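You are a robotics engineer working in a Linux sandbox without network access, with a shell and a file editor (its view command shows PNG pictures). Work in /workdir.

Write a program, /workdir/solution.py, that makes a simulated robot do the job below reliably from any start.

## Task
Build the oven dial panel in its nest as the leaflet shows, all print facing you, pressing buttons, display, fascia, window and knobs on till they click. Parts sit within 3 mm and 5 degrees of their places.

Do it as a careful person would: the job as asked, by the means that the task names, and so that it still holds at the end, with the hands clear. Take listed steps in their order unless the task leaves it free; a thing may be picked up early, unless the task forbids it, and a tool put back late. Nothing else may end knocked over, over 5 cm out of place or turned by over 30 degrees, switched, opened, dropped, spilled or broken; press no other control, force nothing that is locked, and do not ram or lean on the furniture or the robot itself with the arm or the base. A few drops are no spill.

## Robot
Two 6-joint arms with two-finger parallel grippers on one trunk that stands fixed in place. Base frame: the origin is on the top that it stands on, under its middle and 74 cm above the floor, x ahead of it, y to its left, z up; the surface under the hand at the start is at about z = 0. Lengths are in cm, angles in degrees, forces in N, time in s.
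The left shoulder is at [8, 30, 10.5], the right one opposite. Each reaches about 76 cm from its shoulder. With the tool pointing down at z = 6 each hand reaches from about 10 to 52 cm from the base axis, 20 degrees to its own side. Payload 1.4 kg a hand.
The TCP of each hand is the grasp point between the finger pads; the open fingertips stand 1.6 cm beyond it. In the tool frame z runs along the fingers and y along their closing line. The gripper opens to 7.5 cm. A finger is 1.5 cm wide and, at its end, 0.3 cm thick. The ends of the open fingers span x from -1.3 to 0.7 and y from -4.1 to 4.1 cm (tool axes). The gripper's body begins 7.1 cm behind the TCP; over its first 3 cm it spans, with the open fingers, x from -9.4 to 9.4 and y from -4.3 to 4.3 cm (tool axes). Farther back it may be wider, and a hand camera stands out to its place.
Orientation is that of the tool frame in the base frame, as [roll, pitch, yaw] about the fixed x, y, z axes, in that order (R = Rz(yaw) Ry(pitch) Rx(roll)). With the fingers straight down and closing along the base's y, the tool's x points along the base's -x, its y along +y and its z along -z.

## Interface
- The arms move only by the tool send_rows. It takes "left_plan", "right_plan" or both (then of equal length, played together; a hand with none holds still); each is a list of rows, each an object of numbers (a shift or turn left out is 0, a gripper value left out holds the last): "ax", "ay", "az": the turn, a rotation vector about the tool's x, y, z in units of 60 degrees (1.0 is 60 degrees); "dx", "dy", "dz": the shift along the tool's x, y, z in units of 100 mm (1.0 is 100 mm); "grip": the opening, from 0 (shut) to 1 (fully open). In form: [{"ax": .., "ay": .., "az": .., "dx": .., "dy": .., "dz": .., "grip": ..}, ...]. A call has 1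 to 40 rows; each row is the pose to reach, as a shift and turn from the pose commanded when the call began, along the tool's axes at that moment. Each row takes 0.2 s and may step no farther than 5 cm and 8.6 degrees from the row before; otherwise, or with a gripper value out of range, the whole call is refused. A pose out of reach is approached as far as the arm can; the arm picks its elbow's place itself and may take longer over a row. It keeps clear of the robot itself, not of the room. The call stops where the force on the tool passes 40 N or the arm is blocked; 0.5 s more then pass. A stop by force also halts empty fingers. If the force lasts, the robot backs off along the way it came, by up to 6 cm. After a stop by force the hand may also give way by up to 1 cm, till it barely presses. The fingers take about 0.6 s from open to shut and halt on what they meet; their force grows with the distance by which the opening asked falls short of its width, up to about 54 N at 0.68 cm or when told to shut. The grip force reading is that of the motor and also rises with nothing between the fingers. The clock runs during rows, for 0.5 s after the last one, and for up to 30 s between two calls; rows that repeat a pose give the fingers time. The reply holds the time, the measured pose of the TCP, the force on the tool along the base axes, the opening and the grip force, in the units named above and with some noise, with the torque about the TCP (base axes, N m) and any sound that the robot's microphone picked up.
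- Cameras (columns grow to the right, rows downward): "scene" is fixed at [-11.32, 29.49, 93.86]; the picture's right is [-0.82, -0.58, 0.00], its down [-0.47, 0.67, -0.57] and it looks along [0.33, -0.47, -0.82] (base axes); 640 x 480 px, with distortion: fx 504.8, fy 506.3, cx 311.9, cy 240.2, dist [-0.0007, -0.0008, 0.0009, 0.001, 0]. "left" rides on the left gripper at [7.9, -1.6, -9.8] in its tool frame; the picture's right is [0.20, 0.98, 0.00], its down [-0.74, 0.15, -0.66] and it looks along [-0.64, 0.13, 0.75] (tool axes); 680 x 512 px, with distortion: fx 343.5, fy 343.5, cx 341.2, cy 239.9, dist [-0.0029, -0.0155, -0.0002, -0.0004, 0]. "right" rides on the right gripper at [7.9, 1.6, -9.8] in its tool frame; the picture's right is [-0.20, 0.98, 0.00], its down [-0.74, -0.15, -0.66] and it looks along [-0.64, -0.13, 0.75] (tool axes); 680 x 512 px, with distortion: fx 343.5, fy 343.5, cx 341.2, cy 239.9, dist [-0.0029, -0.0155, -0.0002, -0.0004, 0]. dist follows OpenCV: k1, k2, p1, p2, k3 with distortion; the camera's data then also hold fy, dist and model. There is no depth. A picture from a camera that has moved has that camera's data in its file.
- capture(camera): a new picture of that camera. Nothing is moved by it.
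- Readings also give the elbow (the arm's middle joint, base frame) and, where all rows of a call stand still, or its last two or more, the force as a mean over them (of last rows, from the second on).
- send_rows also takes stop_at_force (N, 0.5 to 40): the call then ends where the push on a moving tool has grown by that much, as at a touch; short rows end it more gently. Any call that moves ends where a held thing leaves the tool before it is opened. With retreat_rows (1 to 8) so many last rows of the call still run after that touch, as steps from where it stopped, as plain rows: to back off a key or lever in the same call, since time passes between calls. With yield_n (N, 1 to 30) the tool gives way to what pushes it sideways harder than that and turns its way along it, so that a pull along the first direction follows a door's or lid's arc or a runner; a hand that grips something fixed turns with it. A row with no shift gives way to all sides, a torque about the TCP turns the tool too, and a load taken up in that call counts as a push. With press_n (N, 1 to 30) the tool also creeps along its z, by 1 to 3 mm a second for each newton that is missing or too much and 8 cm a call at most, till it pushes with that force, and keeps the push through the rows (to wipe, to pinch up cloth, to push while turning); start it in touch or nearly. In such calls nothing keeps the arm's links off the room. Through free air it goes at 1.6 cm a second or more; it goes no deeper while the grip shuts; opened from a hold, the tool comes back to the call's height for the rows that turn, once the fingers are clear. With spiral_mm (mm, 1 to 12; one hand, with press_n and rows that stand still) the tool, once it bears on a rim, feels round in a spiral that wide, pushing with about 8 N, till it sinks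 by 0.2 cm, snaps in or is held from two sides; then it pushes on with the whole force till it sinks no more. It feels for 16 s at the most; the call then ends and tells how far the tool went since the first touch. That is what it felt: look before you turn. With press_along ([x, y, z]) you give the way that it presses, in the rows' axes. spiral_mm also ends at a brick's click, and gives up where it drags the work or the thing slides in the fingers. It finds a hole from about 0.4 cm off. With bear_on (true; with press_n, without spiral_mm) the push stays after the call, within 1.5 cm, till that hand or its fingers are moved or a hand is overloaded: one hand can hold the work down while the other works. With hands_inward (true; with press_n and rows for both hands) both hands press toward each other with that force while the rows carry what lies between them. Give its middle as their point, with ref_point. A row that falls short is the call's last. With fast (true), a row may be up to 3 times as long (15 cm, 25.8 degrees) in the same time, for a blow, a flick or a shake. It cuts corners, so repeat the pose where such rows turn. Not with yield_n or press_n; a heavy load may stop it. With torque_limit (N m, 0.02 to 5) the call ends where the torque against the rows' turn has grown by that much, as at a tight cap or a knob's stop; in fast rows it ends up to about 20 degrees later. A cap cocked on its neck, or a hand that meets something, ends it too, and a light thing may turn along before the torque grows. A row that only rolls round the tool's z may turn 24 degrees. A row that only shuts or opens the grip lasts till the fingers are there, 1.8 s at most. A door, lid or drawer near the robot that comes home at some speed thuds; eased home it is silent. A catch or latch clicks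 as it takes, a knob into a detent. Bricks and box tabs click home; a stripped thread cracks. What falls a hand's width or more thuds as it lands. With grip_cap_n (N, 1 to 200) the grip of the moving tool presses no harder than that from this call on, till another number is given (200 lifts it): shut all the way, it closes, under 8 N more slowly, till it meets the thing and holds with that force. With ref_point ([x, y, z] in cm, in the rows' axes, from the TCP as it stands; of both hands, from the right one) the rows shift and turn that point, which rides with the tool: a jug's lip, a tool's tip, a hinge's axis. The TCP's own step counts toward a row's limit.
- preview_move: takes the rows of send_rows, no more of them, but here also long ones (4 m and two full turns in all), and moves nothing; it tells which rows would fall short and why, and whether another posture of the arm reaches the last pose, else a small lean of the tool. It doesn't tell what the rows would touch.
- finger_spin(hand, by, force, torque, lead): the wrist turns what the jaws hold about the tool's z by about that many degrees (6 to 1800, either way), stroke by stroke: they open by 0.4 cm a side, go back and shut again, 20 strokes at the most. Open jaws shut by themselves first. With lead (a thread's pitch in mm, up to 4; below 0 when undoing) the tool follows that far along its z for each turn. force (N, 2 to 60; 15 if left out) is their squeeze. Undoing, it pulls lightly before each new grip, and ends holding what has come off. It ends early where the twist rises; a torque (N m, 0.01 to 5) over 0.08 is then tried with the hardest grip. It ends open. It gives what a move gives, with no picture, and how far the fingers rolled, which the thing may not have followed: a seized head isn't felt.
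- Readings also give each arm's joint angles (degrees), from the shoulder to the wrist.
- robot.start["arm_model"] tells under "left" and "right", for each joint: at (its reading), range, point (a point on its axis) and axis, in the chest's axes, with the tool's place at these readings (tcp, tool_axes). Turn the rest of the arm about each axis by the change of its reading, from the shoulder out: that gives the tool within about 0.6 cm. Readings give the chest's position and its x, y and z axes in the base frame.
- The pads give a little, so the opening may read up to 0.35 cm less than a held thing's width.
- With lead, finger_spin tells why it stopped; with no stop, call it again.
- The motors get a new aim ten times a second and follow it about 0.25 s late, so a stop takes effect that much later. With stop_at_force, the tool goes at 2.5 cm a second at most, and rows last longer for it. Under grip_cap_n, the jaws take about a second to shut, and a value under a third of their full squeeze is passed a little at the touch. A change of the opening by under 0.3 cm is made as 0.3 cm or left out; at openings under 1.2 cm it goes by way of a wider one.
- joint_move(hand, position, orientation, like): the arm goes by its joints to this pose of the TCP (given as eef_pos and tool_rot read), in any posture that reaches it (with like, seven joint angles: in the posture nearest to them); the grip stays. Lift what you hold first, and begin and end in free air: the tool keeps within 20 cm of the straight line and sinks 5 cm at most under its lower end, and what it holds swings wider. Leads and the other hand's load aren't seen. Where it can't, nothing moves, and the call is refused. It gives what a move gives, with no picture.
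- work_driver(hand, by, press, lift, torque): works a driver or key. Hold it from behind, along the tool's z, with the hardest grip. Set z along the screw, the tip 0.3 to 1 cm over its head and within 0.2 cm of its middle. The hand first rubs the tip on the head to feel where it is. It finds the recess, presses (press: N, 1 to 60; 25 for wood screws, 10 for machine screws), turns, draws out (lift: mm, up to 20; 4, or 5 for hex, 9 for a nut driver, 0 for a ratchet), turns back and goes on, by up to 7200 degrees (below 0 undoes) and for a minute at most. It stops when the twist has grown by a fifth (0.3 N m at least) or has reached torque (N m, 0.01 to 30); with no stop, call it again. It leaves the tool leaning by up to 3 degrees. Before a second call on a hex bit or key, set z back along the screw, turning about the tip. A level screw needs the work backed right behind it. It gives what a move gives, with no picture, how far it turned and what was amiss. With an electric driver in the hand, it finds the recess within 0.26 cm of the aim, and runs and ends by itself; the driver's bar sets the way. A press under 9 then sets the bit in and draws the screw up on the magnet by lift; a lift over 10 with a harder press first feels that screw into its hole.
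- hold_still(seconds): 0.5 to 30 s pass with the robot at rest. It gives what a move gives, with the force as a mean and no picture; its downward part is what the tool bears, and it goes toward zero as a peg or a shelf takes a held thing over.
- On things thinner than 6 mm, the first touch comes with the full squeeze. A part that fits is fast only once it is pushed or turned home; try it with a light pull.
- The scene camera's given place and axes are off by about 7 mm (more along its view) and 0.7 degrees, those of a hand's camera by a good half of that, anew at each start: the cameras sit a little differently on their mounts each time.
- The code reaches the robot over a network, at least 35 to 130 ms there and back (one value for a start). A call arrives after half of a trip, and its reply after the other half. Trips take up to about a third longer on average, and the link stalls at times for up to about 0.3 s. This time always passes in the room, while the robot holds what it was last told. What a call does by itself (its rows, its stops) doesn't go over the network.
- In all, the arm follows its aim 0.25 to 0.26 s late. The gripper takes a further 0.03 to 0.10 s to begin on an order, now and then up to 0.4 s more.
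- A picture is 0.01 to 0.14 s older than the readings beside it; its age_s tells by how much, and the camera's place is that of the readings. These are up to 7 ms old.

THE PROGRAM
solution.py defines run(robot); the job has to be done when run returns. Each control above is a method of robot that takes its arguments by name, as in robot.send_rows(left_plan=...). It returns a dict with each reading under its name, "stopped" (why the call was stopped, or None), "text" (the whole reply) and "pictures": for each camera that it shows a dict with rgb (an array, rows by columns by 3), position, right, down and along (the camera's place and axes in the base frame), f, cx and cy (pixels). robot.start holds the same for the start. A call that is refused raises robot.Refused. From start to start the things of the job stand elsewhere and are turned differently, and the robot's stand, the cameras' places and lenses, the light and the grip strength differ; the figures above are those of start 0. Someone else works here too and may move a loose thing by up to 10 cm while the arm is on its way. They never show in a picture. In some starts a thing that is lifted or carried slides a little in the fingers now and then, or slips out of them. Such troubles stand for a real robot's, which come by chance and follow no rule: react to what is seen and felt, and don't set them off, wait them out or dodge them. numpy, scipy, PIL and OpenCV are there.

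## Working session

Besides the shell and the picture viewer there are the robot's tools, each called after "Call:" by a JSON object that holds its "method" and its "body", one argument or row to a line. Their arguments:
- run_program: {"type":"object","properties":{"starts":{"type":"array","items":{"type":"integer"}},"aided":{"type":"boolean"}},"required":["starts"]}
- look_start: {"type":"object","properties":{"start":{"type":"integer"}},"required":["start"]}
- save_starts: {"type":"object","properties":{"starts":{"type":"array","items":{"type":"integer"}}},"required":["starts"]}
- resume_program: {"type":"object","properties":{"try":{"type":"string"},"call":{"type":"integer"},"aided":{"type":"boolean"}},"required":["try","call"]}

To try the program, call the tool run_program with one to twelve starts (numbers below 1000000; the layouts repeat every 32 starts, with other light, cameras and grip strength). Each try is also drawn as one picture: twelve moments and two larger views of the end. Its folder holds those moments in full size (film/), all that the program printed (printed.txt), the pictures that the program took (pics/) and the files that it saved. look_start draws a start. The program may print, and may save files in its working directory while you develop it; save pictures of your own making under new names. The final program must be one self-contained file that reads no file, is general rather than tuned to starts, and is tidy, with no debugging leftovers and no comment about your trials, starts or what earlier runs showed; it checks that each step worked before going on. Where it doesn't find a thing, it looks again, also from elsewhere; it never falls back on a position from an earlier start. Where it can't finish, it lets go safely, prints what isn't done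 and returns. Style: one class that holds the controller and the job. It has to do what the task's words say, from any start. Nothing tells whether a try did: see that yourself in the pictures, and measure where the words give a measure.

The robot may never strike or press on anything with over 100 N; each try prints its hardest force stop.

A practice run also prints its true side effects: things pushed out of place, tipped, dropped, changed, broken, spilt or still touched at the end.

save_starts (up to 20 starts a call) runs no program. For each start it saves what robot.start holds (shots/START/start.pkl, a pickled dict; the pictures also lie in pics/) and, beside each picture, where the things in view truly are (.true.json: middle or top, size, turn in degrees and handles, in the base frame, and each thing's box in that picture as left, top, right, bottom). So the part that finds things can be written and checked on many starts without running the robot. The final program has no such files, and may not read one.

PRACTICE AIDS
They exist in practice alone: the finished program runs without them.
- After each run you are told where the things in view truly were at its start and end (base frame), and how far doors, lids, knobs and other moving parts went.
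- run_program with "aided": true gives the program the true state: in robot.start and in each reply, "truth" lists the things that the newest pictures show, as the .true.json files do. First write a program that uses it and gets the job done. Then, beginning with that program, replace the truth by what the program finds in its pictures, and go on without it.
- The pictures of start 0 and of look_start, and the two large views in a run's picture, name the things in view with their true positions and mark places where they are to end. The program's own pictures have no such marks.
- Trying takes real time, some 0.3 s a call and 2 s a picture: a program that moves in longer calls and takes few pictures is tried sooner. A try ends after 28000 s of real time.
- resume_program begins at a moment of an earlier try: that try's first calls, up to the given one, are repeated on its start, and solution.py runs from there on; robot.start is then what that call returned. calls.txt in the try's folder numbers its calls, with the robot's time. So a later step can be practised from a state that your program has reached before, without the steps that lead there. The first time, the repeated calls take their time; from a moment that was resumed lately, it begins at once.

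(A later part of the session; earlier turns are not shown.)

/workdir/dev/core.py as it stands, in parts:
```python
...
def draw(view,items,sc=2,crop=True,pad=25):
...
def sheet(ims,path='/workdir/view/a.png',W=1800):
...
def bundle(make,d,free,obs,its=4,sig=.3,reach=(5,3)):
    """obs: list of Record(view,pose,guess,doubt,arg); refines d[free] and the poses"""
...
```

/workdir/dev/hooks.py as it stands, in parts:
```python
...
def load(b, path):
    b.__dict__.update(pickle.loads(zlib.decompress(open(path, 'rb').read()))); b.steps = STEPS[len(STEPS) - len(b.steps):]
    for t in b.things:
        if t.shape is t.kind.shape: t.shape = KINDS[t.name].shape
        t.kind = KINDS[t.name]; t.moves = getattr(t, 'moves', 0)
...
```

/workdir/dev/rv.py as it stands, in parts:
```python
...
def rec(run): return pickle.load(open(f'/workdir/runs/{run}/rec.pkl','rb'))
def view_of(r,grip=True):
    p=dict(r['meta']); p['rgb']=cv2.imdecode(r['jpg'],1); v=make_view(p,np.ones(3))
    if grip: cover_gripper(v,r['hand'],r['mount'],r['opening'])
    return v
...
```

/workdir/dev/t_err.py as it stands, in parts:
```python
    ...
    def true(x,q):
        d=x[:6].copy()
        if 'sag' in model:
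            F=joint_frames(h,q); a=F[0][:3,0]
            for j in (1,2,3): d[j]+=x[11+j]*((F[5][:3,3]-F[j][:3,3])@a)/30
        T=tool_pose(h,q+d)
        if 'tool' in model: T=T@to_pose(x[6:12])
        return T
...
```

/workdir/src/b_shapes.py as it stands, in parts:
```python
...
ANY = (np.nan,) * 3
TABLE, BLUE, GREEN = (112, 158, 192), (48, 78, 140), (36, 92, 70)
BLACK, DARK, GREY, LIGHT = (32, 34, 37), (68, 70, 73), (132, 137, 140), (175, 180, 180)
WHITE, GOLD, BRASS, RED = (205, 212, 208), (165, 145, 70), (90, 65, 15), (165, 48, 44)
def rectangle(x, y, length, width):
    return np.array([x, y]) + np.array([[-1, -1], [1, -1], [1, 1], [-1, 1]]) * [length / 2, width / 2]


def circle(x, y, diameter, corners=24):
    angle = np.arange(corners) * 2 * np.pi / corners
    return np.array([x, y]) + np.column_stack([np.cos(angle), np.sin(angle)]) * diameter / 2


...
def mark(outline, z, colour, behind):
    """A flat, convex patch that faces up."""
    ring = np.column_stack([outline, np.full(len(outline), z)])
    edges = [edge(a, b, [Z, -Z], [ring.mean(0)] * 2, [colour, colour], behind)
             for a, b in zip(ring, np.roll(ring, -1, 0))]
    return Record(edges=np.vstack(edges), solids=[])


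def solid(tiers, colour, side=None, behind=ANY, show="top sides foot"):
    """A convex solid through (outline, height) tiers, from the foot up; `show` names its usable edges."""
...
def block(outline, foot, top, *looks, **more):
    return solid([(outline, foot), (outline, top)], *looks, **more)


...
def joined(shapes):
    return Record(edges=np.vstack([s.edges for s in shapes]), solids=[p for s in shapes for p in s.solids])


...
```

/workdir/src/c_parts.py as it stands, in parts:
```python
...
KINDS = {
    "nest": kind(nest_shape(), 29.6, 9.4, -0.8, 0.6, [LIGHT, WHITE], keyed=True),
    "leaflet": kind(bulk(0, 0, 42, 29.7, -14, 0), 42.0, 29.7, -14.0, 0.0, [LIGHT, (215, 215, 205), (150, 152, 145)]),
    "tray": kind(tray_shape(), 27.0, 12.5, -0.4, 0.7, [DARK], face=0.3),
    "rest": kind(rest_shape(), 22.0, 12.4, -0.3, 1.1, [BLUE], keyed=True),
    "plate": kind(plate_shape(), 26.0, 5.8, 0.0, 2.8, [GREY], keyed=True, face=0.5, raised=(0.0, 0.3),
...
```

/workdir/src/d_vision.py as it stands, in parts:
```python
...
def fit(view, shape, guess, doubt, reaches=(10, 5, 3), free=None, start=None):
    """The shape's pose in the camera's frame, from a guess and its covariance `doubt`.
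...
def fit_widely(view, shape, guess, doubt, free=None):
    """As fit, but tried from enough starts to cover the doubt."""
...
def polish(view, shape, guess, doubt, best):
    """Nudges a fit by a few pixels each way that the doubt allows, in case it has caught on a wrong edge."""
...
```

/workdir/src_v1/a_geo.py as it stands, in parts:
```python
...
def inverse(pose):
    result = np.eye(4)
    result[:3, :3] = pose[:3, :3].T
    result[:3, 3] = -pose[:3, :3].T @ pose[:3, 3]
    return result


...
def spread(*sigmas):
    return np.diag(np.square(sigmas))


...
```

View /workdir/view/a.png

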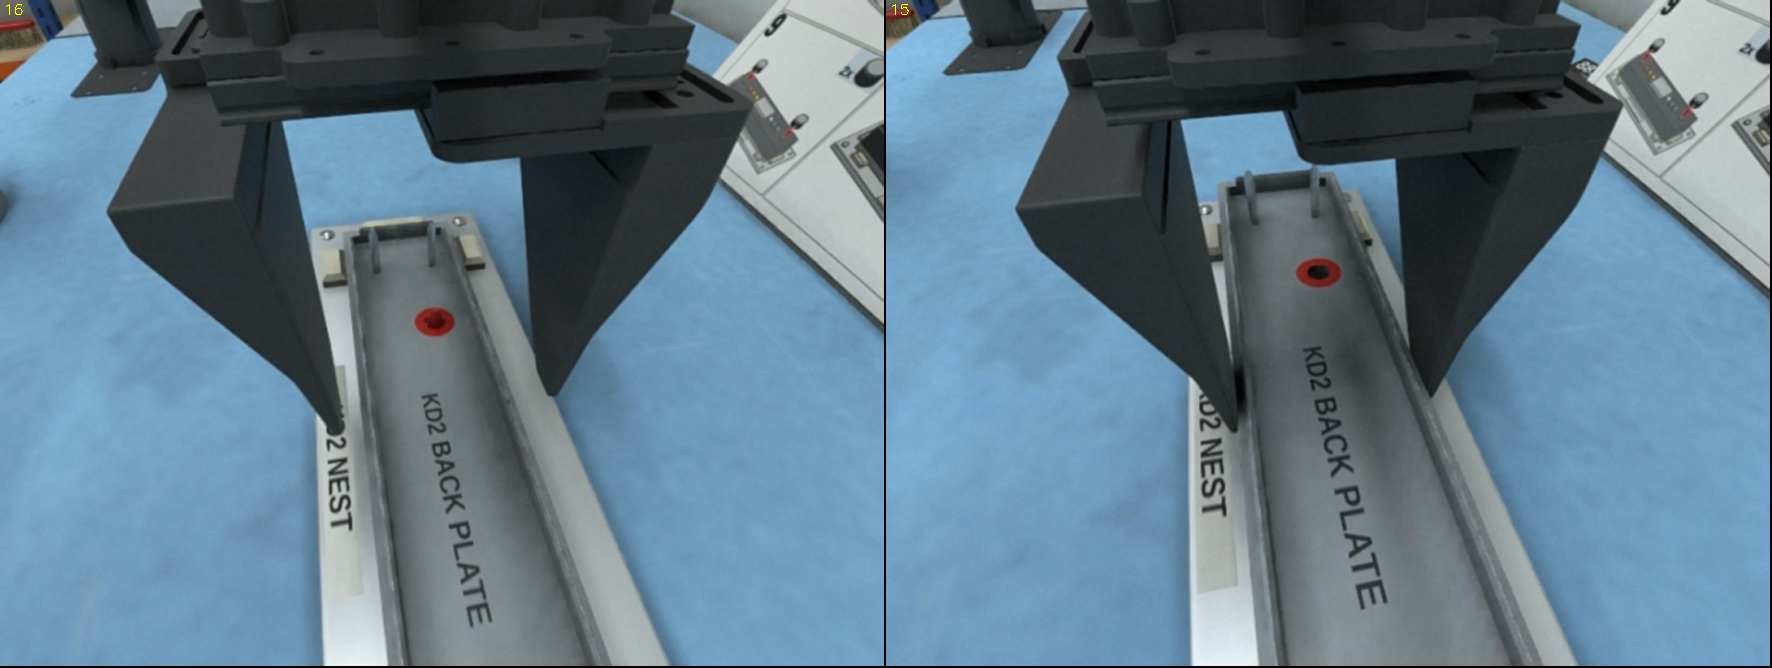

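```bash
cd /workdir/dev && cat > t_plate.py <<'EOF'
from rv import *
def variant(s,c):
    e=s.edges.copy(); m=np.all(e[:,24:27]==TABLE,1)
    if c is None: e=e[~m]
    else: e[m,24:27]=c
    return Record(edges=e,solids=s.solids)
S=KINDS['plate'].shape; V=[S,variant(S,(150,175,192)),variant(S,(170,190,202)),variant(S,(175,185,192)),variant(S,LIGHT)]
A={}
for st in (0,1,2,3,4,6,7,9,12,24,26,29):
    R=rec(f'013_start{st}')
    for i,r in enumerate(R[:40]):
        for f in r['fits']:
            if f[0] in('plate*','plate') and f[3]>20:
                v=view_of(r); d=spread(.07,.07,.3,1.5,.3,.3)
                out=[fit(v,s,f[1],d,(5,3)) for s in V]
                A.setdefault((f[0],i<10,f[2]>.5),[]).append([o.share for o in out])
for k,v in A.items(): print(k,len(v),np.mean(v,0),np.min(v,0))
EOF
python t_plate.py; grep -n -E "HITCH|slid|SLID|TEXT|REPLAN" ../runs/013_start7/log.txt | head -20 | cut -c1-260;  sed -n 1,50p ../runs/013_start7/log.txt | cut -c1-200
```

```text
('plate', True, np.True_) 53 [0.66 0.73 0.72 0.68 0.58] [0.47 0.49 0.39 0.23 0.16]
('plate', False, np.True_) 48 [0.62 0.65 0.63 0.51 0.4 ] [0.37 0.46 0.45 0.26 0.18]
('plate*', False, np.True_) 12 [0.66 0.68 0.75 0.7  0.54] [0.55 0.49 0.63 0.6  0.4 ]
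('plate*', False, np.False_) 40 [0.29 0.41 0.57 0.59 0.57] [0.16 0.26 0.32 0.33 0.31]
('plate', False, np.False_) 16 [0.26 0.37 0.5  0.5  0.49] [0.19 0.26 0.27 0.23 0.2 ]
('plate', True, np.False_) 1 [0.36 0.36 0.35 0.27 0.2 ] [0.36 0.36 0.35 0.27 0.2 ]
39:      #20 held plate s0.30 n44 | s0.49 n63 SLID [ 0.69 -0.04  1.11 -0.65 -2.29 -0.02] w 5.72
97:      TEXT ['stops so far: 1, the hardest at 40 N', 'stopped in row 3 (left hand): the force on the tool passed its limit at 40 N (the readings are from after the stop); the commanded pose is now the measured one'] call 211
98:HITCH the arm was stopped: stopped in row 3 (left hand): the force on the tool passed its limit at 40 N (the readings are from after the stop); the commanded pose is now the measured one call 211 shot 36 in build>advance>seat>insert>push>send
99:      TEXT ['stops so far: 1, the hardest at 40 N'] call 212
101:      TEXT ['stops so far: 1, the hardest at 40 N'] call 213
103:      TEXT ['stops so far: 1, the hardest at 40 N'] call 214
104:      #36 held plate s0.42 n57 | s0.82 n120 SLID [-0.76  0.04 -1.05  0.31  2.47 -0.14] w 5.72
105:      TEXT ['stops so far: 1, the hardest at 40 N'] call 216
106:      TEXT ['stops so far: 1, the hardest at 40 N'] call 217
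107:      TEXT ['stops so far: 1, the hardest at 40 N'] call 218
109:      TEXT ['stops so far: 1, the hardest at 40 N'] call 219
110:      TEXT ['stops so far: 1, the hardest at 40 N'] call 220
112:      TEXT ['stops so far: 1, the hardest at 40 N'] call 221
113:      TEXT ['stops so far: 1, the hardest at 40 N'] call 222
115:      TEXT ['stops so far: 1, the hardest at 40 N'] call 224
117:      TEXT ['stops so far: 1, the hardest at 40 N'] call 225
118:      TEXT ['stops so far: 1, the hardest at 40 N'] call 227
119:      TEXT ['stops so far: 1, the hardest at 40 N'] call 229
120:      TEXT ['stops so far: 1, the hardest at 40 N'] call 231
121:      TEXT ['stops so far: 1, the hardest at 40 N'] call 233
SURVEY call 0 shot 0
  leaflet 57.8,10.9,-84 c181 s0; tray 22.6,-20.4,90 c61 s84; rest 39.9,45.2,-91 c68 s86; plate 18.3,45.6,-77 c73 s59; fascia 47.7,-26.2,-69 c54 s78; board 21.9,15.7,133 c61 s61; window 43.6,40.7,89 c8
STEP plate [0. 0. 0.] call 22 clock 48.3 real 332 cpu 57
  take display [30.98 31.58  1.13] left tilt 0 w 2.2 cost 0.2 q [ 15.   2. 127.  51.  -2.  70.] call 22
      #10 nest s0.77 n113 True moved [-0.05 -0.19  0.13  0.05  0.05 -0.21]
      #10 accept display s0.71 n126 [31.03 31.59  1.26] yaw 84.1 lean 4.3
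      #11 nest s0.77 n120 True moved [-0.01 -0.09  0.13  0.37 -0.04 -0.1 ]
      #11 display s0.67 n119 True moved [-0.01  0.    0.04 -0.81  0.25  0.08]
    settle 0 calls [-0.03  0.06  0.07] [-0.04  0.45  0.04]
    settle 1 calls [ 0.01 -0.02 -0.03] [0.3  0.21 0.83]
    taken: w 2.11 off [0.   0.   0.04 0.   0.36 0.  ]
  set down at [40.53 29.33  1.26] 0
      #12 held display s0.66 n82 | s0.67 n83 vs taken [-0.08  0.02  0.04  0.68  0.1  -0.31] w 2.11
    lower: left -0.10 [ 0.04 -0.01 -0.1 ] [0.06 0.02 0.09] F [0.6, -0.6, 2.4]
    eased [-14.89  11.96   0.35] F [0.2, 0.0, 0.1]
      #13 accept display s0.72 n110 [40.57 29.32  1.26] yaw 0.2 lean 18.8
STEP plate [0. 0. 0.] call 40 clock 110.5 real 401 cpu 60
  take board [21.9  15.68  0.8 ] left tilt 0 w 3.8 cost 1.5 q [-58.  -9. 136.  51.   3. -79.] call 40
      #14 nest s0.75 n173 True moved [-0.07 -0.3  -0.06 -0.67 -0.2   0.18]
      #14 accept board s0.58 n399 [22.07 15.8   0.85] yaw 133.1 lean 3.7
      #15 nest s0.72 n167 True moved [-0.02 -0.04 -0.02 -0.35 -0.1   0.15]
      #15 board s0.58 n400 True moved [-0.01  0.01 -0.01 -0.01 -0.   -0.  ]
    settle 0 calls [0.01 0.02 0.15] [ 0.21 -0.    0.14]
    settle 2 calls [ 0.01 -0.   -0.01] [-0.12  0.24  0.09]
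    taken: w 3.69 off [-0.   -0.03  0.01 -0.35  0.    0.  ]
  set down at [43.61  8.47  0.16] -90
      #16 held board s0.72 n473 | s0.72 n473 vs taken [-0.01 -0.15 -0.01  0.03  0.07 -0.25] w 3.69
    lower: left 0.06 [ 0.12 -0.07  0.06] [-0.37 -0.09  0.12] F [3.0, -0.7, 4.1]
    eased [ 6.17 15.05 -0.56] F [-0.7, 0.9, -0.6]
      #17 accept board s0.69 n474 [43.79  8.33  0.33] yaw -89.9 lean 0.9
STEP plate [0. 0. 0.] call 60 clock 150.1 real 454 cpu 64
  take plate [18.32 45.59  0.01] left tilt 15 w 5.8 cost 0.2 q [ 67.   9. 125.  58.  -7.  35.] call 60
      #18 accept plate s0.63 n144 [18.11 45.22  0.  ] yaw -77.1 lean 0.0
      #19 plate s0.60 n139 True moved [ 0.02  0.01  0.01 -0.29  0.04  0.04]
    settle 0 calls [-0.07 -0.08  0.06] [-0.07  0.25 -0.05]
    settle 3 calls [-0.03 -0.04 -0.01] [-0.04  0.25  0.15]
    taken: w 5.72 off [-0.04  0.   -0.01  0.    0.01  0.  ]
  seat plate q [-17.  -3. 135.  43. -13. 108.] call 71
      #20 held plate s0.30 n44 | s0.49 n63 SLID [ 0.69 -0.04  1.11 -0.65 -2.29 -0.02] w 5.72
      #20 nest s0.87 n29 True moved [-0.01 -0.34 -0.12 -0.41  0.2  -0.62]
      #21 held plate s0.22 n28 | s0.25 n34 vs taken [0. 0. 0. 0. 0. 0.] w 5.72
      #21 nest s0.89 n91 True moved [ 0.11 -0.05  0.26  0.   -0.37 -0.08]
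    settle 8 calls [ 0.16 -0.17  0.4 ] [-0.21  0.13 -0.31]
      #22 held plate s0.22 n28 | s0.23 n31 vs taken [0. 0. 0. 0. 0. 0.] w 5.72
      #22 nest s0.85 n89 True moved [-0.06  0.   -0.04 -0.08  0.27  0.03]
    settle 8 calls [ 0.15 -0.4   0.24] [-0.77  0.59  0.01]
      #23 held plate s0.20 n25 | s0.21 n28 vs taken [0. 0. 0. 0. 0. 0.] w 5.72
      #23 nest s0.87 n89 True moved [-0.05  0.04 -0.03  0.03  0.21 -0.01]
    settle 8 calls [ 0.   -0.39  0.24] [-0.63  1.25 -0.19]
    lower: left 1.14 [ 0.04 -0.59  1.14] [-1.98 -0.22 -0.34] F [0.5, -2.6, 6.1]
```

```bash
cd /workdir/dev && python rv.py 013_start7 "19:plate;20:raw;21:raw" 1.3
```

```text
(no output)
```

View /workdir/view/a.png

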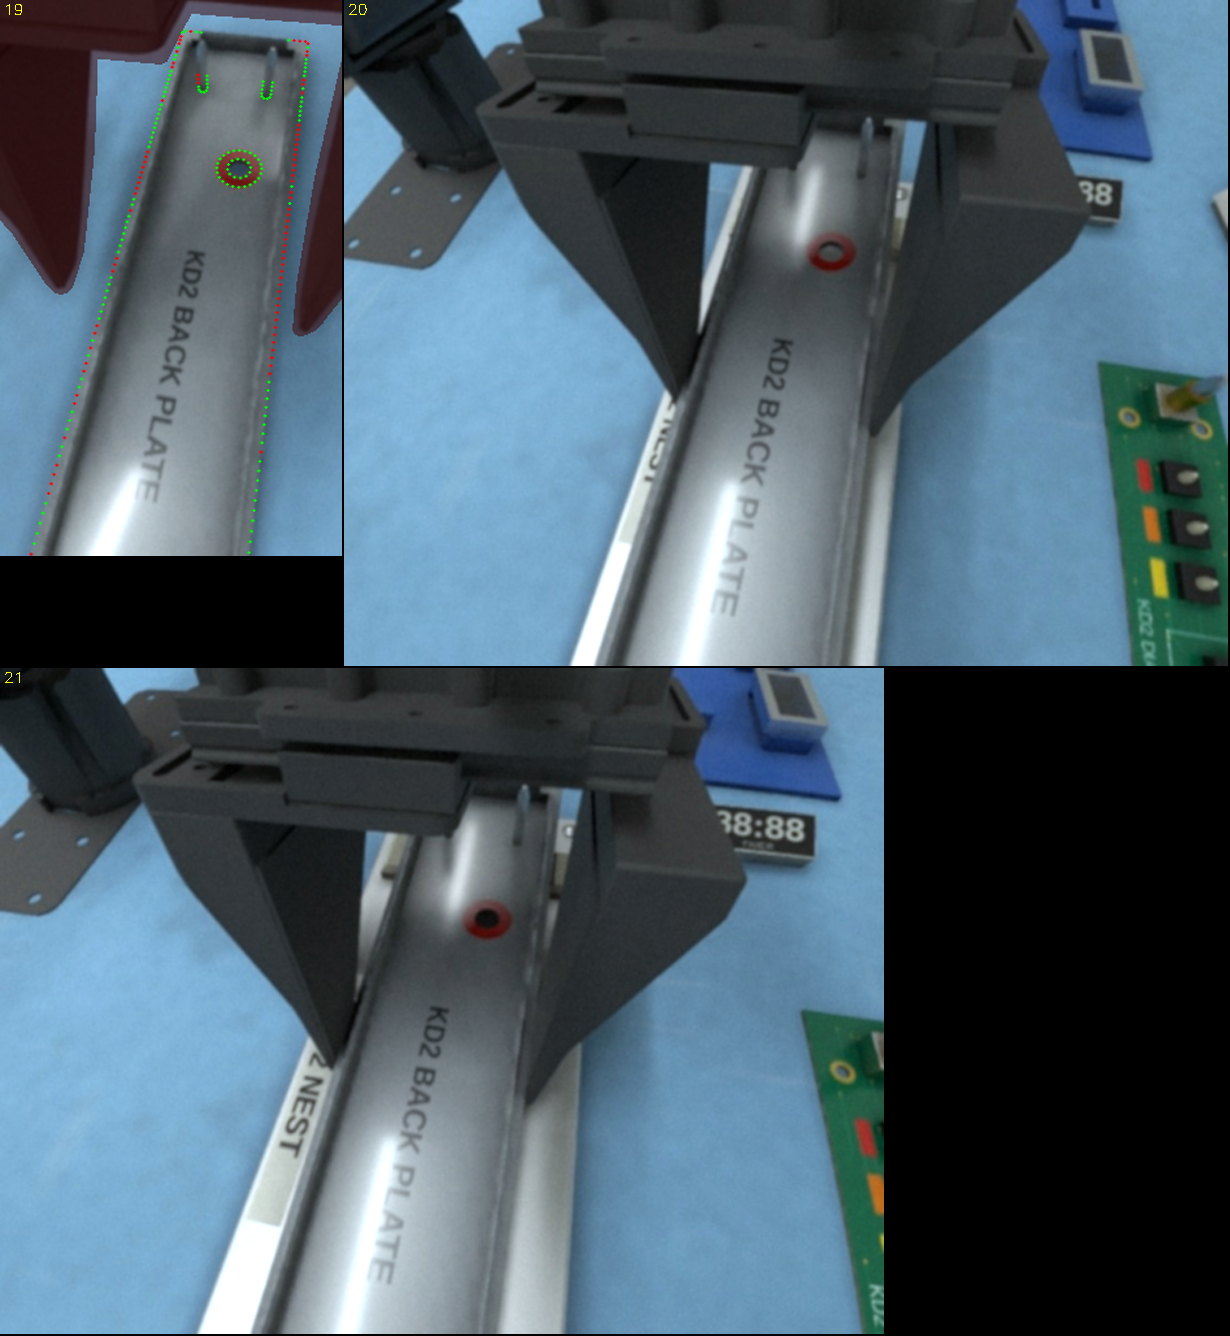

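```bash
cd /workdir && sed -n 1,75p runs/013_start24/log.txt | cut -c1-170 | grep -v -E "settle|lower|eased"; for s in 4 6 29; do echo == $s; grep -m1 -B4 -A3 "isn't where" runs/013_start$s/log.txt | cut -c1-330; done; echo == 26; grep -B3 -A1 REPLAN runs/013_start26/log.txt | cut -c1-200
```

```text
SURVEY call 0 shot 0
  leaflet 49.2,-5.1,-93 c151 s0; tray 24.1,-40.7,99 c70 s91; rest 34.9,30.5,-86 c54 s64; plate 14.6,2.9,-93 c60 s78; fascia 50.3,-44.8,12 c74 s78; board 30.2,30.5,-77 c53
STEP plate [0. 0. 0.] call 51 clock 132.9 real 391 cpu 56
  take plate [14.58  2.9  -0.02] left tilt 0 w 5.8 cost 0.0 q [-76.  16. 111.  52.   1. -16.] call 51
      #23 nest s0.54 n119 True moved [ 0.5   0.49 -0.63 -0.89 -0.08 -0.06]
      #23 accept plate s0.70 n153 [14.53  2.98  0.03] yaw -93.3 lean 0.0
      #24 nest s0.55 n97 True moved [-0.04  0.15 -0.08 -0.47 -0.03  0.24]
      #24 plate s0.71 n157 True moved [-0.01 -0.08  0.14 -0.04 -0.03  0.07]
    taken: w 5.74 off [-0.23  0.    0.03  0.    0.72  0.  ]
  seat plate q [-60.  45.  64.  70.  -2. -30.] call 67
      #25 held plate s0.62 n116 | s0.62 n117 vs taken [-0.08  0.01  0.08  0.3   0.01 -0.31] w 5.74
      #25 nest s0.14 n17 False moved [ 0.1   0.16  0.07  0.23 -0.28  0.11]
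      #26 held plate s0.35 n65 | s0.43 n78 vs taken [-0.07  0.01  0.06  0.33 -0.12 -0.31] w 5.74
      #26 nest s0.18 n26 False moved [ 0.11  0.25  0.01  0.23 -0.37  0.39]
HITCH the panel can't be seen call 72 shot 27 in build>advance>seat>insert
  set down at [14.01 -2.4   0.  ] -90
      #27 held plate s0.82 n153 | s0.82 n153 vs taken [-0.08  0.01  0.07  0.25 -0.01 -0.31] w 5.74
      #27 nest s0.59 n123 True moved [ 0.02  0.05 -0.27 -0.46 -0.11  0.14]
      #28 nest s0.61 n118 True moved [ 0.04  0.03 -0.16 -0.14 -0.02  0.01]
      #28 accept plate s0.69 n151 [14.38 -2.71  0.03] yaw -89.7 lean 0.0
SURVEY call 84 shot 29
  leaflet 49.2,-5.1,-93 c151 s0; tray 24.1,-40.6,99 c72 s88; rest 34.9,30.6,-86 c54 s65; plate 14.3,-2.8,-90 c72 s81; fascia 50.4,-44.8,12 c75 s78; board 30.2,30.6,-77 c4
STEP plate [0. 0. 0.] call 137 clock 335.3 real 695 cpu 110
  take plate [14.34 -2.78 -0.01] left tilt 0 w 5.8 cost 0.0 q [-78.  28.  94.  57.  -0. -12.] call 137
      #53 nest s0.63 n125 True moved [ 0.01 -0.17 -0.41 -0.55  0.17 -0.02]
      #53 accept plate s0.71 n146 [14.38 -2.61  0.02] yaw -89.8 lean 0.0
      #54 nest s0.65 n107 True moved [ 0.02  0.09 -0.13 -0.39  0.07  0.04]
      #54 plate s0.71 n155 True moved [-0.02 -0.14  0.14 -0.04  0.04 -0.04]
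    taken: w 5.74 off [-0.04  0.   -0.06  0.    0.02  0.  ]
  seat plate q [-60.  45.  63.  70.  -1. -30.] call 144
      #55 held plate s0.48 n92 | s0.53 n100 vs taken [-0.17  0.01  0.15  0.83  0.68 -0.14] w 5.74
      #55 nest s0.11 n15 False moved [ 0.2   0.11  0.09  0.25 -0.43 -0.01]
      #56 held plate s0.45 n86 | s0.50 n92 vs taken [-0.15  0.    0.04  0.44  0.21 -0.16] w 5.74
      #56 nest s0.17 n25 False moved [ 0.13  0.17 -0.02  0.25 -0.3   0.07]
HITCH the panel can't be seen call 149 shot 57 in build>advance>seat>insert
  set down at [14.02 -2.34  0.  ] -90
      #57 held plate s0.81 n157 | s0.81 n157 vs taken [-0.15  0.01  0.05  0.51  0.31 -0.15] w 5.74
      #57 nest s0.60 n128 True moved [-0.01  0.   -0.28 -0.45  0.02  0.1 ]
      #58 nest s0.61 n120 True moved [ 0.05  0.04 -0.04 -0.02 -0.1   0.03]
      #58 accept plate s0.71 n155 [14.22 -2.56  0.02] yaw -89.8 lean 0.0
SURVEY call 161 shot 59
  leaflet 49.2,-5.1,-93 c151 s0; tray 24.3,-40.8,99 c72 s90; rest 34.9,30.6,-86 c54 s66; plate 14.3,-2.8,-90 c72 s82; fascia 50.5,-44.8,12 c77 s81; board 30.2,30.6,-77 c4
STEP plate [0. 0. 0.] call 214 clock 528.6 real 976 cpu 159
  take plate [14.25 -2.76 -0.01] left tilt 0 w 5.8 cost 0.0 q [-78.  28.  94.  57.  -0. -12.] call 214
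      #83 nest s0.61 n121 True moved [ 0.01 -0.18 -0.39 -0.51  0.19 -0.04]
      #83 accept plate s0.70 n145 [14.25 -2.65  0.03] yaw -89.7 lean 0.0
      #84 nest s0.65 n107 True moved [ 0.02  0.15 -0.04 -0.35 -0.15  0.18]
      #84 plate s0.73 n159 True moved [-0.05 -0.11  0.12 -0.03 -0.04 -0.1 ]
    taken: w 5.74 off [-0.02  0.    0.02  0.    0.42  0.  ]
  seat plate q [-60.  45.  64.  70.  -1. -30.] call 222
      #85 held plate s0.61 n117 | s0.62 n119 vs taken [-0.18  0.01  0.06  0.56  0.04 -0.26] w 5.74
      #85 nest s0.13 n16 False moved [ 0.04  0.12  0.06  0.19 -0.15  0.1 ]
      #86 held plate s0.41 n79 | s0.50 n93 vs taken [-0.12  0.12  0.05  0.67  0.18 -0.82] w 5.74
      #86 nest s0.13 n21 False moved [ 0.02 -0.2   0.09 -0.22 -0.02 -0.14]
HITCH the panel can't be seen call 227 shot 87 in build>advance>seat>insert
  set down at [14.02 -2.36  0.  ] -90
      #87 held plate s0.82 n158 | s0.82 n157 vs taken [-0.18  0.01  0.06  0.72  0.09 -0.26] w 5.74
      #87 nest s0.59 n127 True moved [ 0.   -0.05 -0.29 -0.38  0.04  0.03]
      #88 nest s0.61 n119 True moved [-0.    0.03 -0.08 -0.01 -0.04  0.08]
      #88 accept plate s0.71 n155 [14.14 -2.53  0.02] yaw -89.9 lean 0.0
SURVEY call 239 shot 89
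  leaflet 49.2,-5.1,-93 c151 s0; tray 24.3,-40.8,99 c72 s90; rest 34.9,30.6,-86 c54 s65; plate 14.2,-2.7,-90 c69 s82; fascia 50.5,-44.8,12 c76 s77; board 30.2,30.6,-77 c4
STEP plate [0. 0. 0.] call 292 clock 722.6 real 1295 cpu 208
== 4
SURVEY call 0 shot 0
  leaflet 56.9,6.6,-99 c161 s0; tray 23.0,-18.2,97 c68 s89; rest 38.3,45.5,-89 c44 s83; plate 17.9,48.6,-110 c79 s69; fascia 38.7,-14.6,-91 c69 s79; board 35.2,45.5,-89 c55 s64; window 42.2,41.2,91 c74 s90; display 45.9,56.0,169 c75 s75; red 20.5,-20.6,-0 c81 s92; orange 19.0,-8.6,-0 c82 s91; yellow 21.6,-28.5,-0 c78 s83; white 
STEP plate [0. 0. 0.] call 51 clock 136.2 real 370 cpu 52
  take plate [17.89 48.59  0.01] left tilt 15 w 5.8 cost 0.2 q [ 63.  17. 114.  61.  -3.   5.] call 51
HITCH the plate isn't where it was call 53 shot 24 in build>advance>take>examine
SURVEY call 55 shot 24
  leaflet 56.9,6.6,-99 c161 s0; tray 23.2,-18.3,97 c70 s88; rest 38.4,45.5,-89 c44 s81; plate 21.7,57.1,-109 c78 s69; fascia 38.8,-14.6,-90 c77 s79; board 35.3,45.5,-89 c56 s64; window 42.3,41.2,91 c77 s88; display 45.5,55.8,-11 c75 s68; red 20.7,-20.6,-0 c82 s92; orange 19.1,-8.6,-0 c81 s90; yellow 21.7,-28.6,0 c77 s83; white 2
STEP plate [0. 0. 0.] call 82 clock 248.0 real 510 cpu 87
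== 6
  leaflet 58.2,-20.8,-96 c146 s0; tray 18.0,-57.3,88 c78 s69; rest 39.5,4.7,-90 c85 s87; plate 58.6,38.7,180 c64 s52; fascia 46.7,-66.0,-140 c61 s70; board 40.9,-28.5,-90 c66 s65; window 43.4,0.3,90 c83 s92; display 63.0,8.2,121 c71 s62; red 14.8,-59.1,-0 c68 s83; orange 15.3,-47.0,-0 c85 s84; yellow 14.4,-67.1,0 c77 s93; white 
STEP plate [0. 0. 0.] call 161 clock 406.2 real 868 cpu 131
  take plate [58.56 38.74 -0.  ] left tilt 15 w 5.8 cost 0.2 q [11. 47. 61. 55. -3. -7.] call 161
      TEXT ['head pan, tilt: [-26.4, 63.2]'] call 162
HITCH the plate isn't where it was call 163 shot 62 in build>advance>take>examine
      TEXT ['head pan, tilt: [-26.4, 63.2]'] call 164
      TEXT ['head pan, tilt: [-26.4, 63.2]'] call 165
SURVEY call 165 shot 62
== 29
      #13 nest s0.63 n165 True moved [-0.27 -0.12 -0.28  0.34  0.48 -0.03]
      #13 accept board s0.74 n214 [ 40.73 -22.58   0.53] yaw -89.9 lean 0.2
STEP plate [0. 0. 0.] call 40 clock 107.9 real 402 cpu 61
  take plate [22.22  7.06  0.  ] right tilt 0 w 5.8 cost 0.1 q [72. 40. 75. 64. -1. 33.] call 40
HITCH the plate isn't where it was call 42 shot 15 in build>advance>take>examine
SURVEY call 45 shot 15
  leaflet 56.2,-23.3,-87 c171 s0; tray 20.4,-60.7,62 c79 s77; rest 38.5,6.3,-84 c81 s87; plate 19.8,14.4,-76 c71 s84; fascia 53.7,-60.3,54 c60 s79; board 40.2,-22.2,-90 c62 s80; window 42.7,2.2,96 c80 s93; display 33.0,2.8,-61 c85 s72; red 17.0,-61.2,0 c71 s75; orange 22.6,-50.5,0 c87 s79; yellow 13.2,-68.4,0 c74 s93; white 18.8
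STEP plate [0. 0. 0.] call 67 clock 173.6 real 557 cpu 93
== 26
  take display [31.16 -2.12  2.06] left tilt 0 w 5.0 cost 0.3 q [-52.  21. 101.  35.  -1.  10.] call 22
      #10 nest s0.70 n356 True moved [ 0.05 -0.34 -0.18 -1.06  0.18  0.11]
      #10 accept display s0.50 n85 [31.56 -2.61  2.07] yaw 44.1 lean 18.9
    REPLAN
STEP plate [0. 0. 0.] call 24 clock 83.7 real 320 cpu 48
  take display [31.56 -2.61  2.07] right tilt 0 w 5.0 cost 0.4 q [ 31.  33.  90.  65.  18. -75.] call 24
      #11 nest s0.83 n336 True moved [-0.42 -0.04  0.22 -0.02  0.58  0.17]
      #11 accept display s0.68 n115 [31.21 -2.31  2.36] yaw -136.6 lean 5.2
    REPLAN
STEP plate [0. 0. 0.] call 27 clock 101.9 real 339 cpu 50
```

```bash
cd /workdir && sed -n 1,4p runs/013_start6/log.txt | cut -c1-900; sed -n 2p runs/013_start24/log.txt; python - <<'EOF'
import json,glob
for s in (6,24):
    seen={}
    for f in glob.glob(f'shots/{s}/pics/*.true.json'):
        d=json.load(open(f)); d=d if isinstance(d,list) else d.get('things',d)
        for t in d: seen[t['name']]=t
    print(s,[(k,t.get('middle') or t.get('top'),t.get('turn')) for k,t in seen.items() if any(w in k for w in('nest','plate','fascia','display','board'))])
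EOF
cd dev; python rv.py 013_start24 "23:nest;24:nest;27:nest;28:nest" 1.3
```

```text
SURVEY call 0 shot 0
      TEXT ['head pan, tilt: [-26.4, 63.2]'] call 1
      TEXT ['head pan, tilt: [-26.4, 63.2]'] call 3
      TEXT ['head pan, tilt: [-26.4, 63.2]'] call 5
  leaflet 49.2,-5.1,-93 c151 s0; tray 24.1,-40.7,99 c70 s91; rest 34.9,30.5,-86 c54 s64; plate 14.6,2.9,-93 c60 s78; fascia 50.3,-44.8,12 c74 s78; board 30.2,30.5,-77 c53 s64; window 38.9,26.3,94 c50 s97; display 60.3,23.9,173 c78 s63; red 21.8,-43.1,-0 c90 s87; orange 19.8,-31.2,0 c66 s86; yellow 23.1,-51.1,-0 c92 s89; white 21.1,-39.1,-0 c78 s72; blue 22.4,-47.1,-0 c87 s70; green 20.5,-35.2,0 c85 s80; knob 27.5,-45.8,0 c67 s60; knob 28.2,-50.4,-0 c64 s57; spacer 25.0,-30.4,-0 c83 s68; spacer 26.2,-37.9,-0 c82 s69; spacer 26.8,-41.7,-0 c86 s63; spacer 25.6,-34.2,-0 c83 s62
6 [('grey back plate', None, None), ('dial board', None, None), ('digit display', None, None), ('black fascia', None, None)]
24 [('grey back plate', None, None), ('dial board', None, None), ('digit display', None, None), ('black fascia', None, None)]
```

View /workdir/view/a.png

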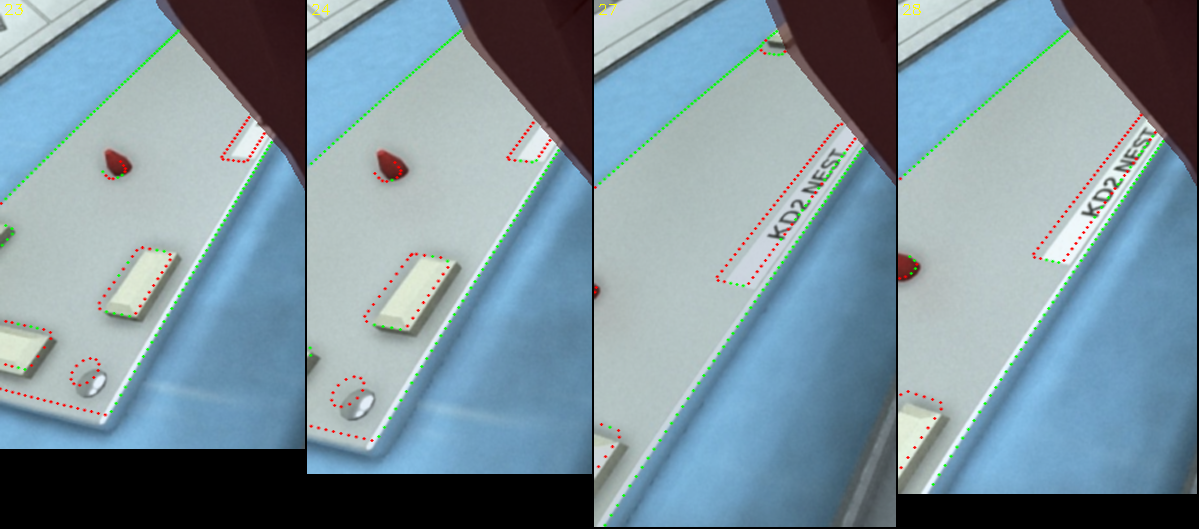

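```bash
cd /workdir/dev && cat > t_nest.py <<'EOF'
from rv import *
ims=[]
for st in (0,1,2,3,4,6,7,9,12,26,29):
    R=rec(f'013_start{st}'); best=None
    for i,r in enumerate(R[:70]):
        for f in r['fits']:
            if f[0]=='nest' and f[3]>80:
                eye=inverse(f[1])[:3,3]; s=(abs(eye[1])-4.7)/eye[2]
                if best is None or s>best[0] and np.linalg.norm(eye)<36: best=(s,i,f,r)
    if best:
        s,i,f,r=best; v=view_of(r); im=draw(v,[(KINDS['nest'].shape,f[1])],1.0,pad=8)[:420,:440].copy(); cv2.putText(im,'%d#%d %.2f'%(st,i,f[2]),(3,14),0,.5,(0,255,255)); ims.append(im)
sheet(ims,W=1500)
EOF
python t_nest.py
```

```text
(no output)
```

View /workdir/view/a.png

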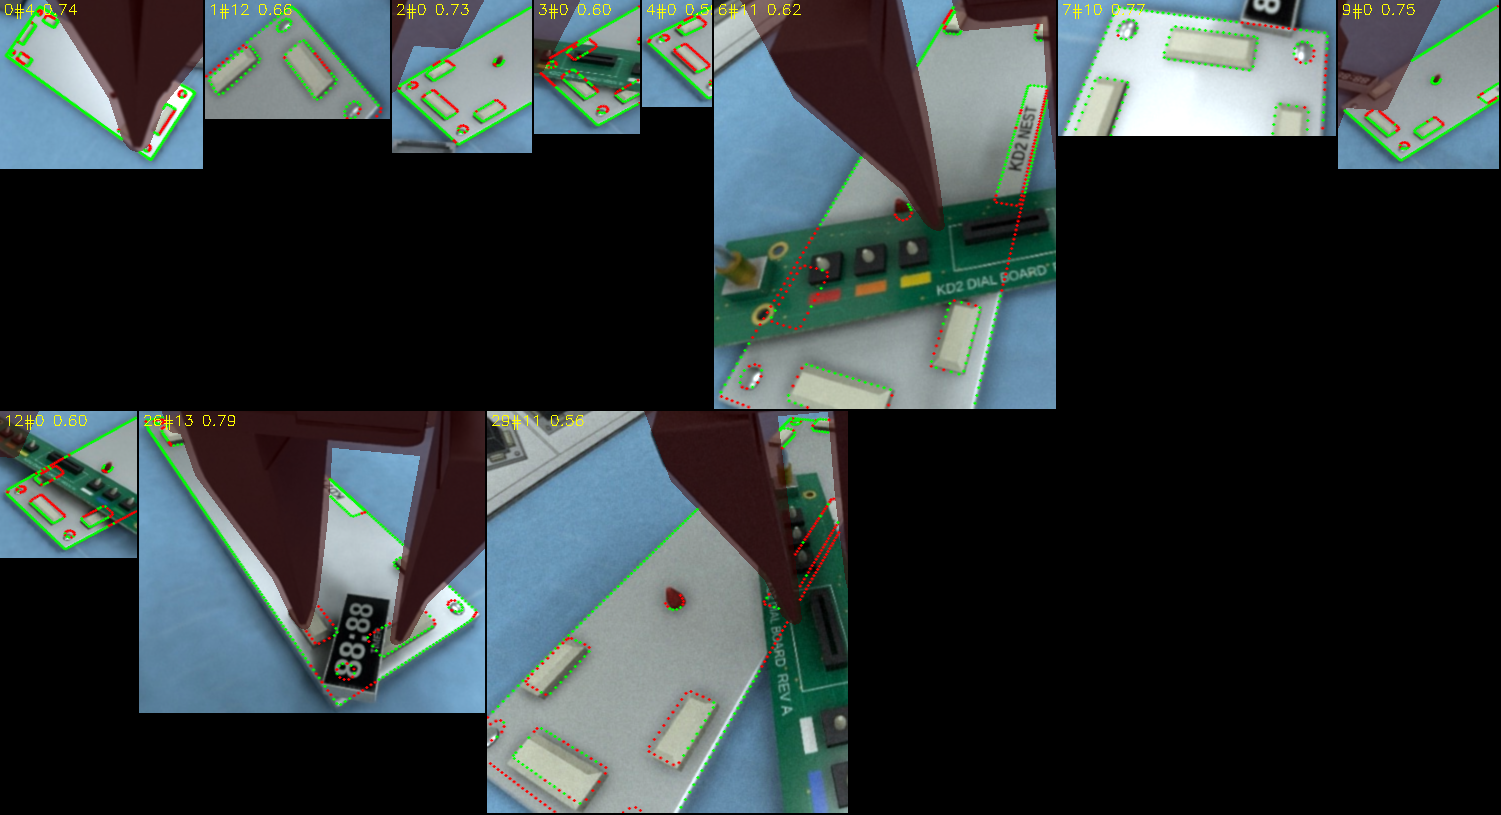

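```bash
cd /workdir/dev && cat > t_nest.py <<'EOF'
from rv import *
def make(d):
    guides = [(x, 0, d['ea'], d['eb']) for x in (-d['ex'], d['ex'])]
    guides += [(x, y, d['ga'], d['gb']) for x, y in product((-d['gx'], d['gx']), (-d['gy'], d['gy']))]
    return joined([solid([(rectangle(0,0,d['L'],d['W']),-d['h']),(rectangle(0,0,d['L']-2*d['c'],d['W']-2*d['c']),0)],LIGHT,None,TABLE,"top foot"),
                   mark(rectangle(0, d['ly'], d['ll'], d['lw']), 0, ANY, ANY),
                   block(circle(-6,.8, d['pd'], 12), 0, 0.5, RED, None, LIGHT, "sides foot"),
                   *(mark(circle(x, y, d['sd'], 12), d['sz'], ANY, ANY) for x, y in rectangle(0, 0, d['sx'], d['sy'])),
                   *(solid([(rectangle(x, y, a, b), 0), (rectangle(x, y, a, b), d['g1']),
                            (rectangle(x, y, a - d['gc'], b - d['gc']), d['g2'])], ANY) for x, y, a, b in guides)])
d=dict(L=29.6,W=9.4,h=.15,c=.15,ly=-4.06,ll=9,lw=1.26,pd=.78,sd=.85,sz=.1,sx=27.8,sy=7.56,g1=.35,g2=.6,gc=.5,ea=1.2,eb=3.6,ex=13.6,ga=2.4,gb=1.2,gx=10.75,gy=3.53)
obs=[]; S=make(d); old=[]
for st in (0,1,2,3,4,6,7,9,12,24,26,29):
    R=rec(f'013_start{st}'); n=0
    for i,r in enumerate(R[:70]):
        if any(f[0]=='plate*' for f in r['fits']) and st!=24: break
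        for f in r['fits']:
            if f[0]=='nest' and f[3]>80 and n<9 and np.linalg.norm(f[1][:3,3])<38:
                v=view_of(r); D=spread(.5,.5,.5,1,1,1); o=fit_widely(v,S,f[1],D); o=polish(v,S,f[1],D,o)
                if o.share>.6: obs.append(Record(view=v,pose=o.pose,guess=f[1],doubt=D*2,tag=(st,i),old=f[2])); n+=1
print(len(obs))
free=[k for k in d if k not in('ex',)]
d=bundle(make,d,free,obs,4,.2)
print(np.mean([o.old for o in obs]))
pickle.dump(d,open('nest_d.pkl','wb'))
S=make(d); ims=[]
for o in obs:
    if o.tag in((24,23),(24,27),(29,11),(29,13),(6,11),(26,10),(26,11)): ims.append(draw(o.view,[(S,o.pose)],1.3,pad=10))
sheet(ims)
EOF
time python t_nest.py
```

```text
33
dict(L=29.727,W=9.432,h=0.134,c=0.064,ly=-4.056,ll=8.986,lw=1.257,pd=0.776,sd=0.817,sz=0.113,sx=27.893,sy=7.555,g1=0.340,g2=0.630,gc=0.471,ea=1.221,eb=3.598,ex=13.600,ga=2.421,gb=1.214,gx=10.755,gy=3.535)
sd>.02: {'gc': 0.03}
share 0.791 [0.63 0.65 0.66 0.7  0.71 0.72 0.74 0.76 0.76 0.76]
0.7278585202204162
real	0m7.583s
user	0m7.584s
sys	0m0.156s
```

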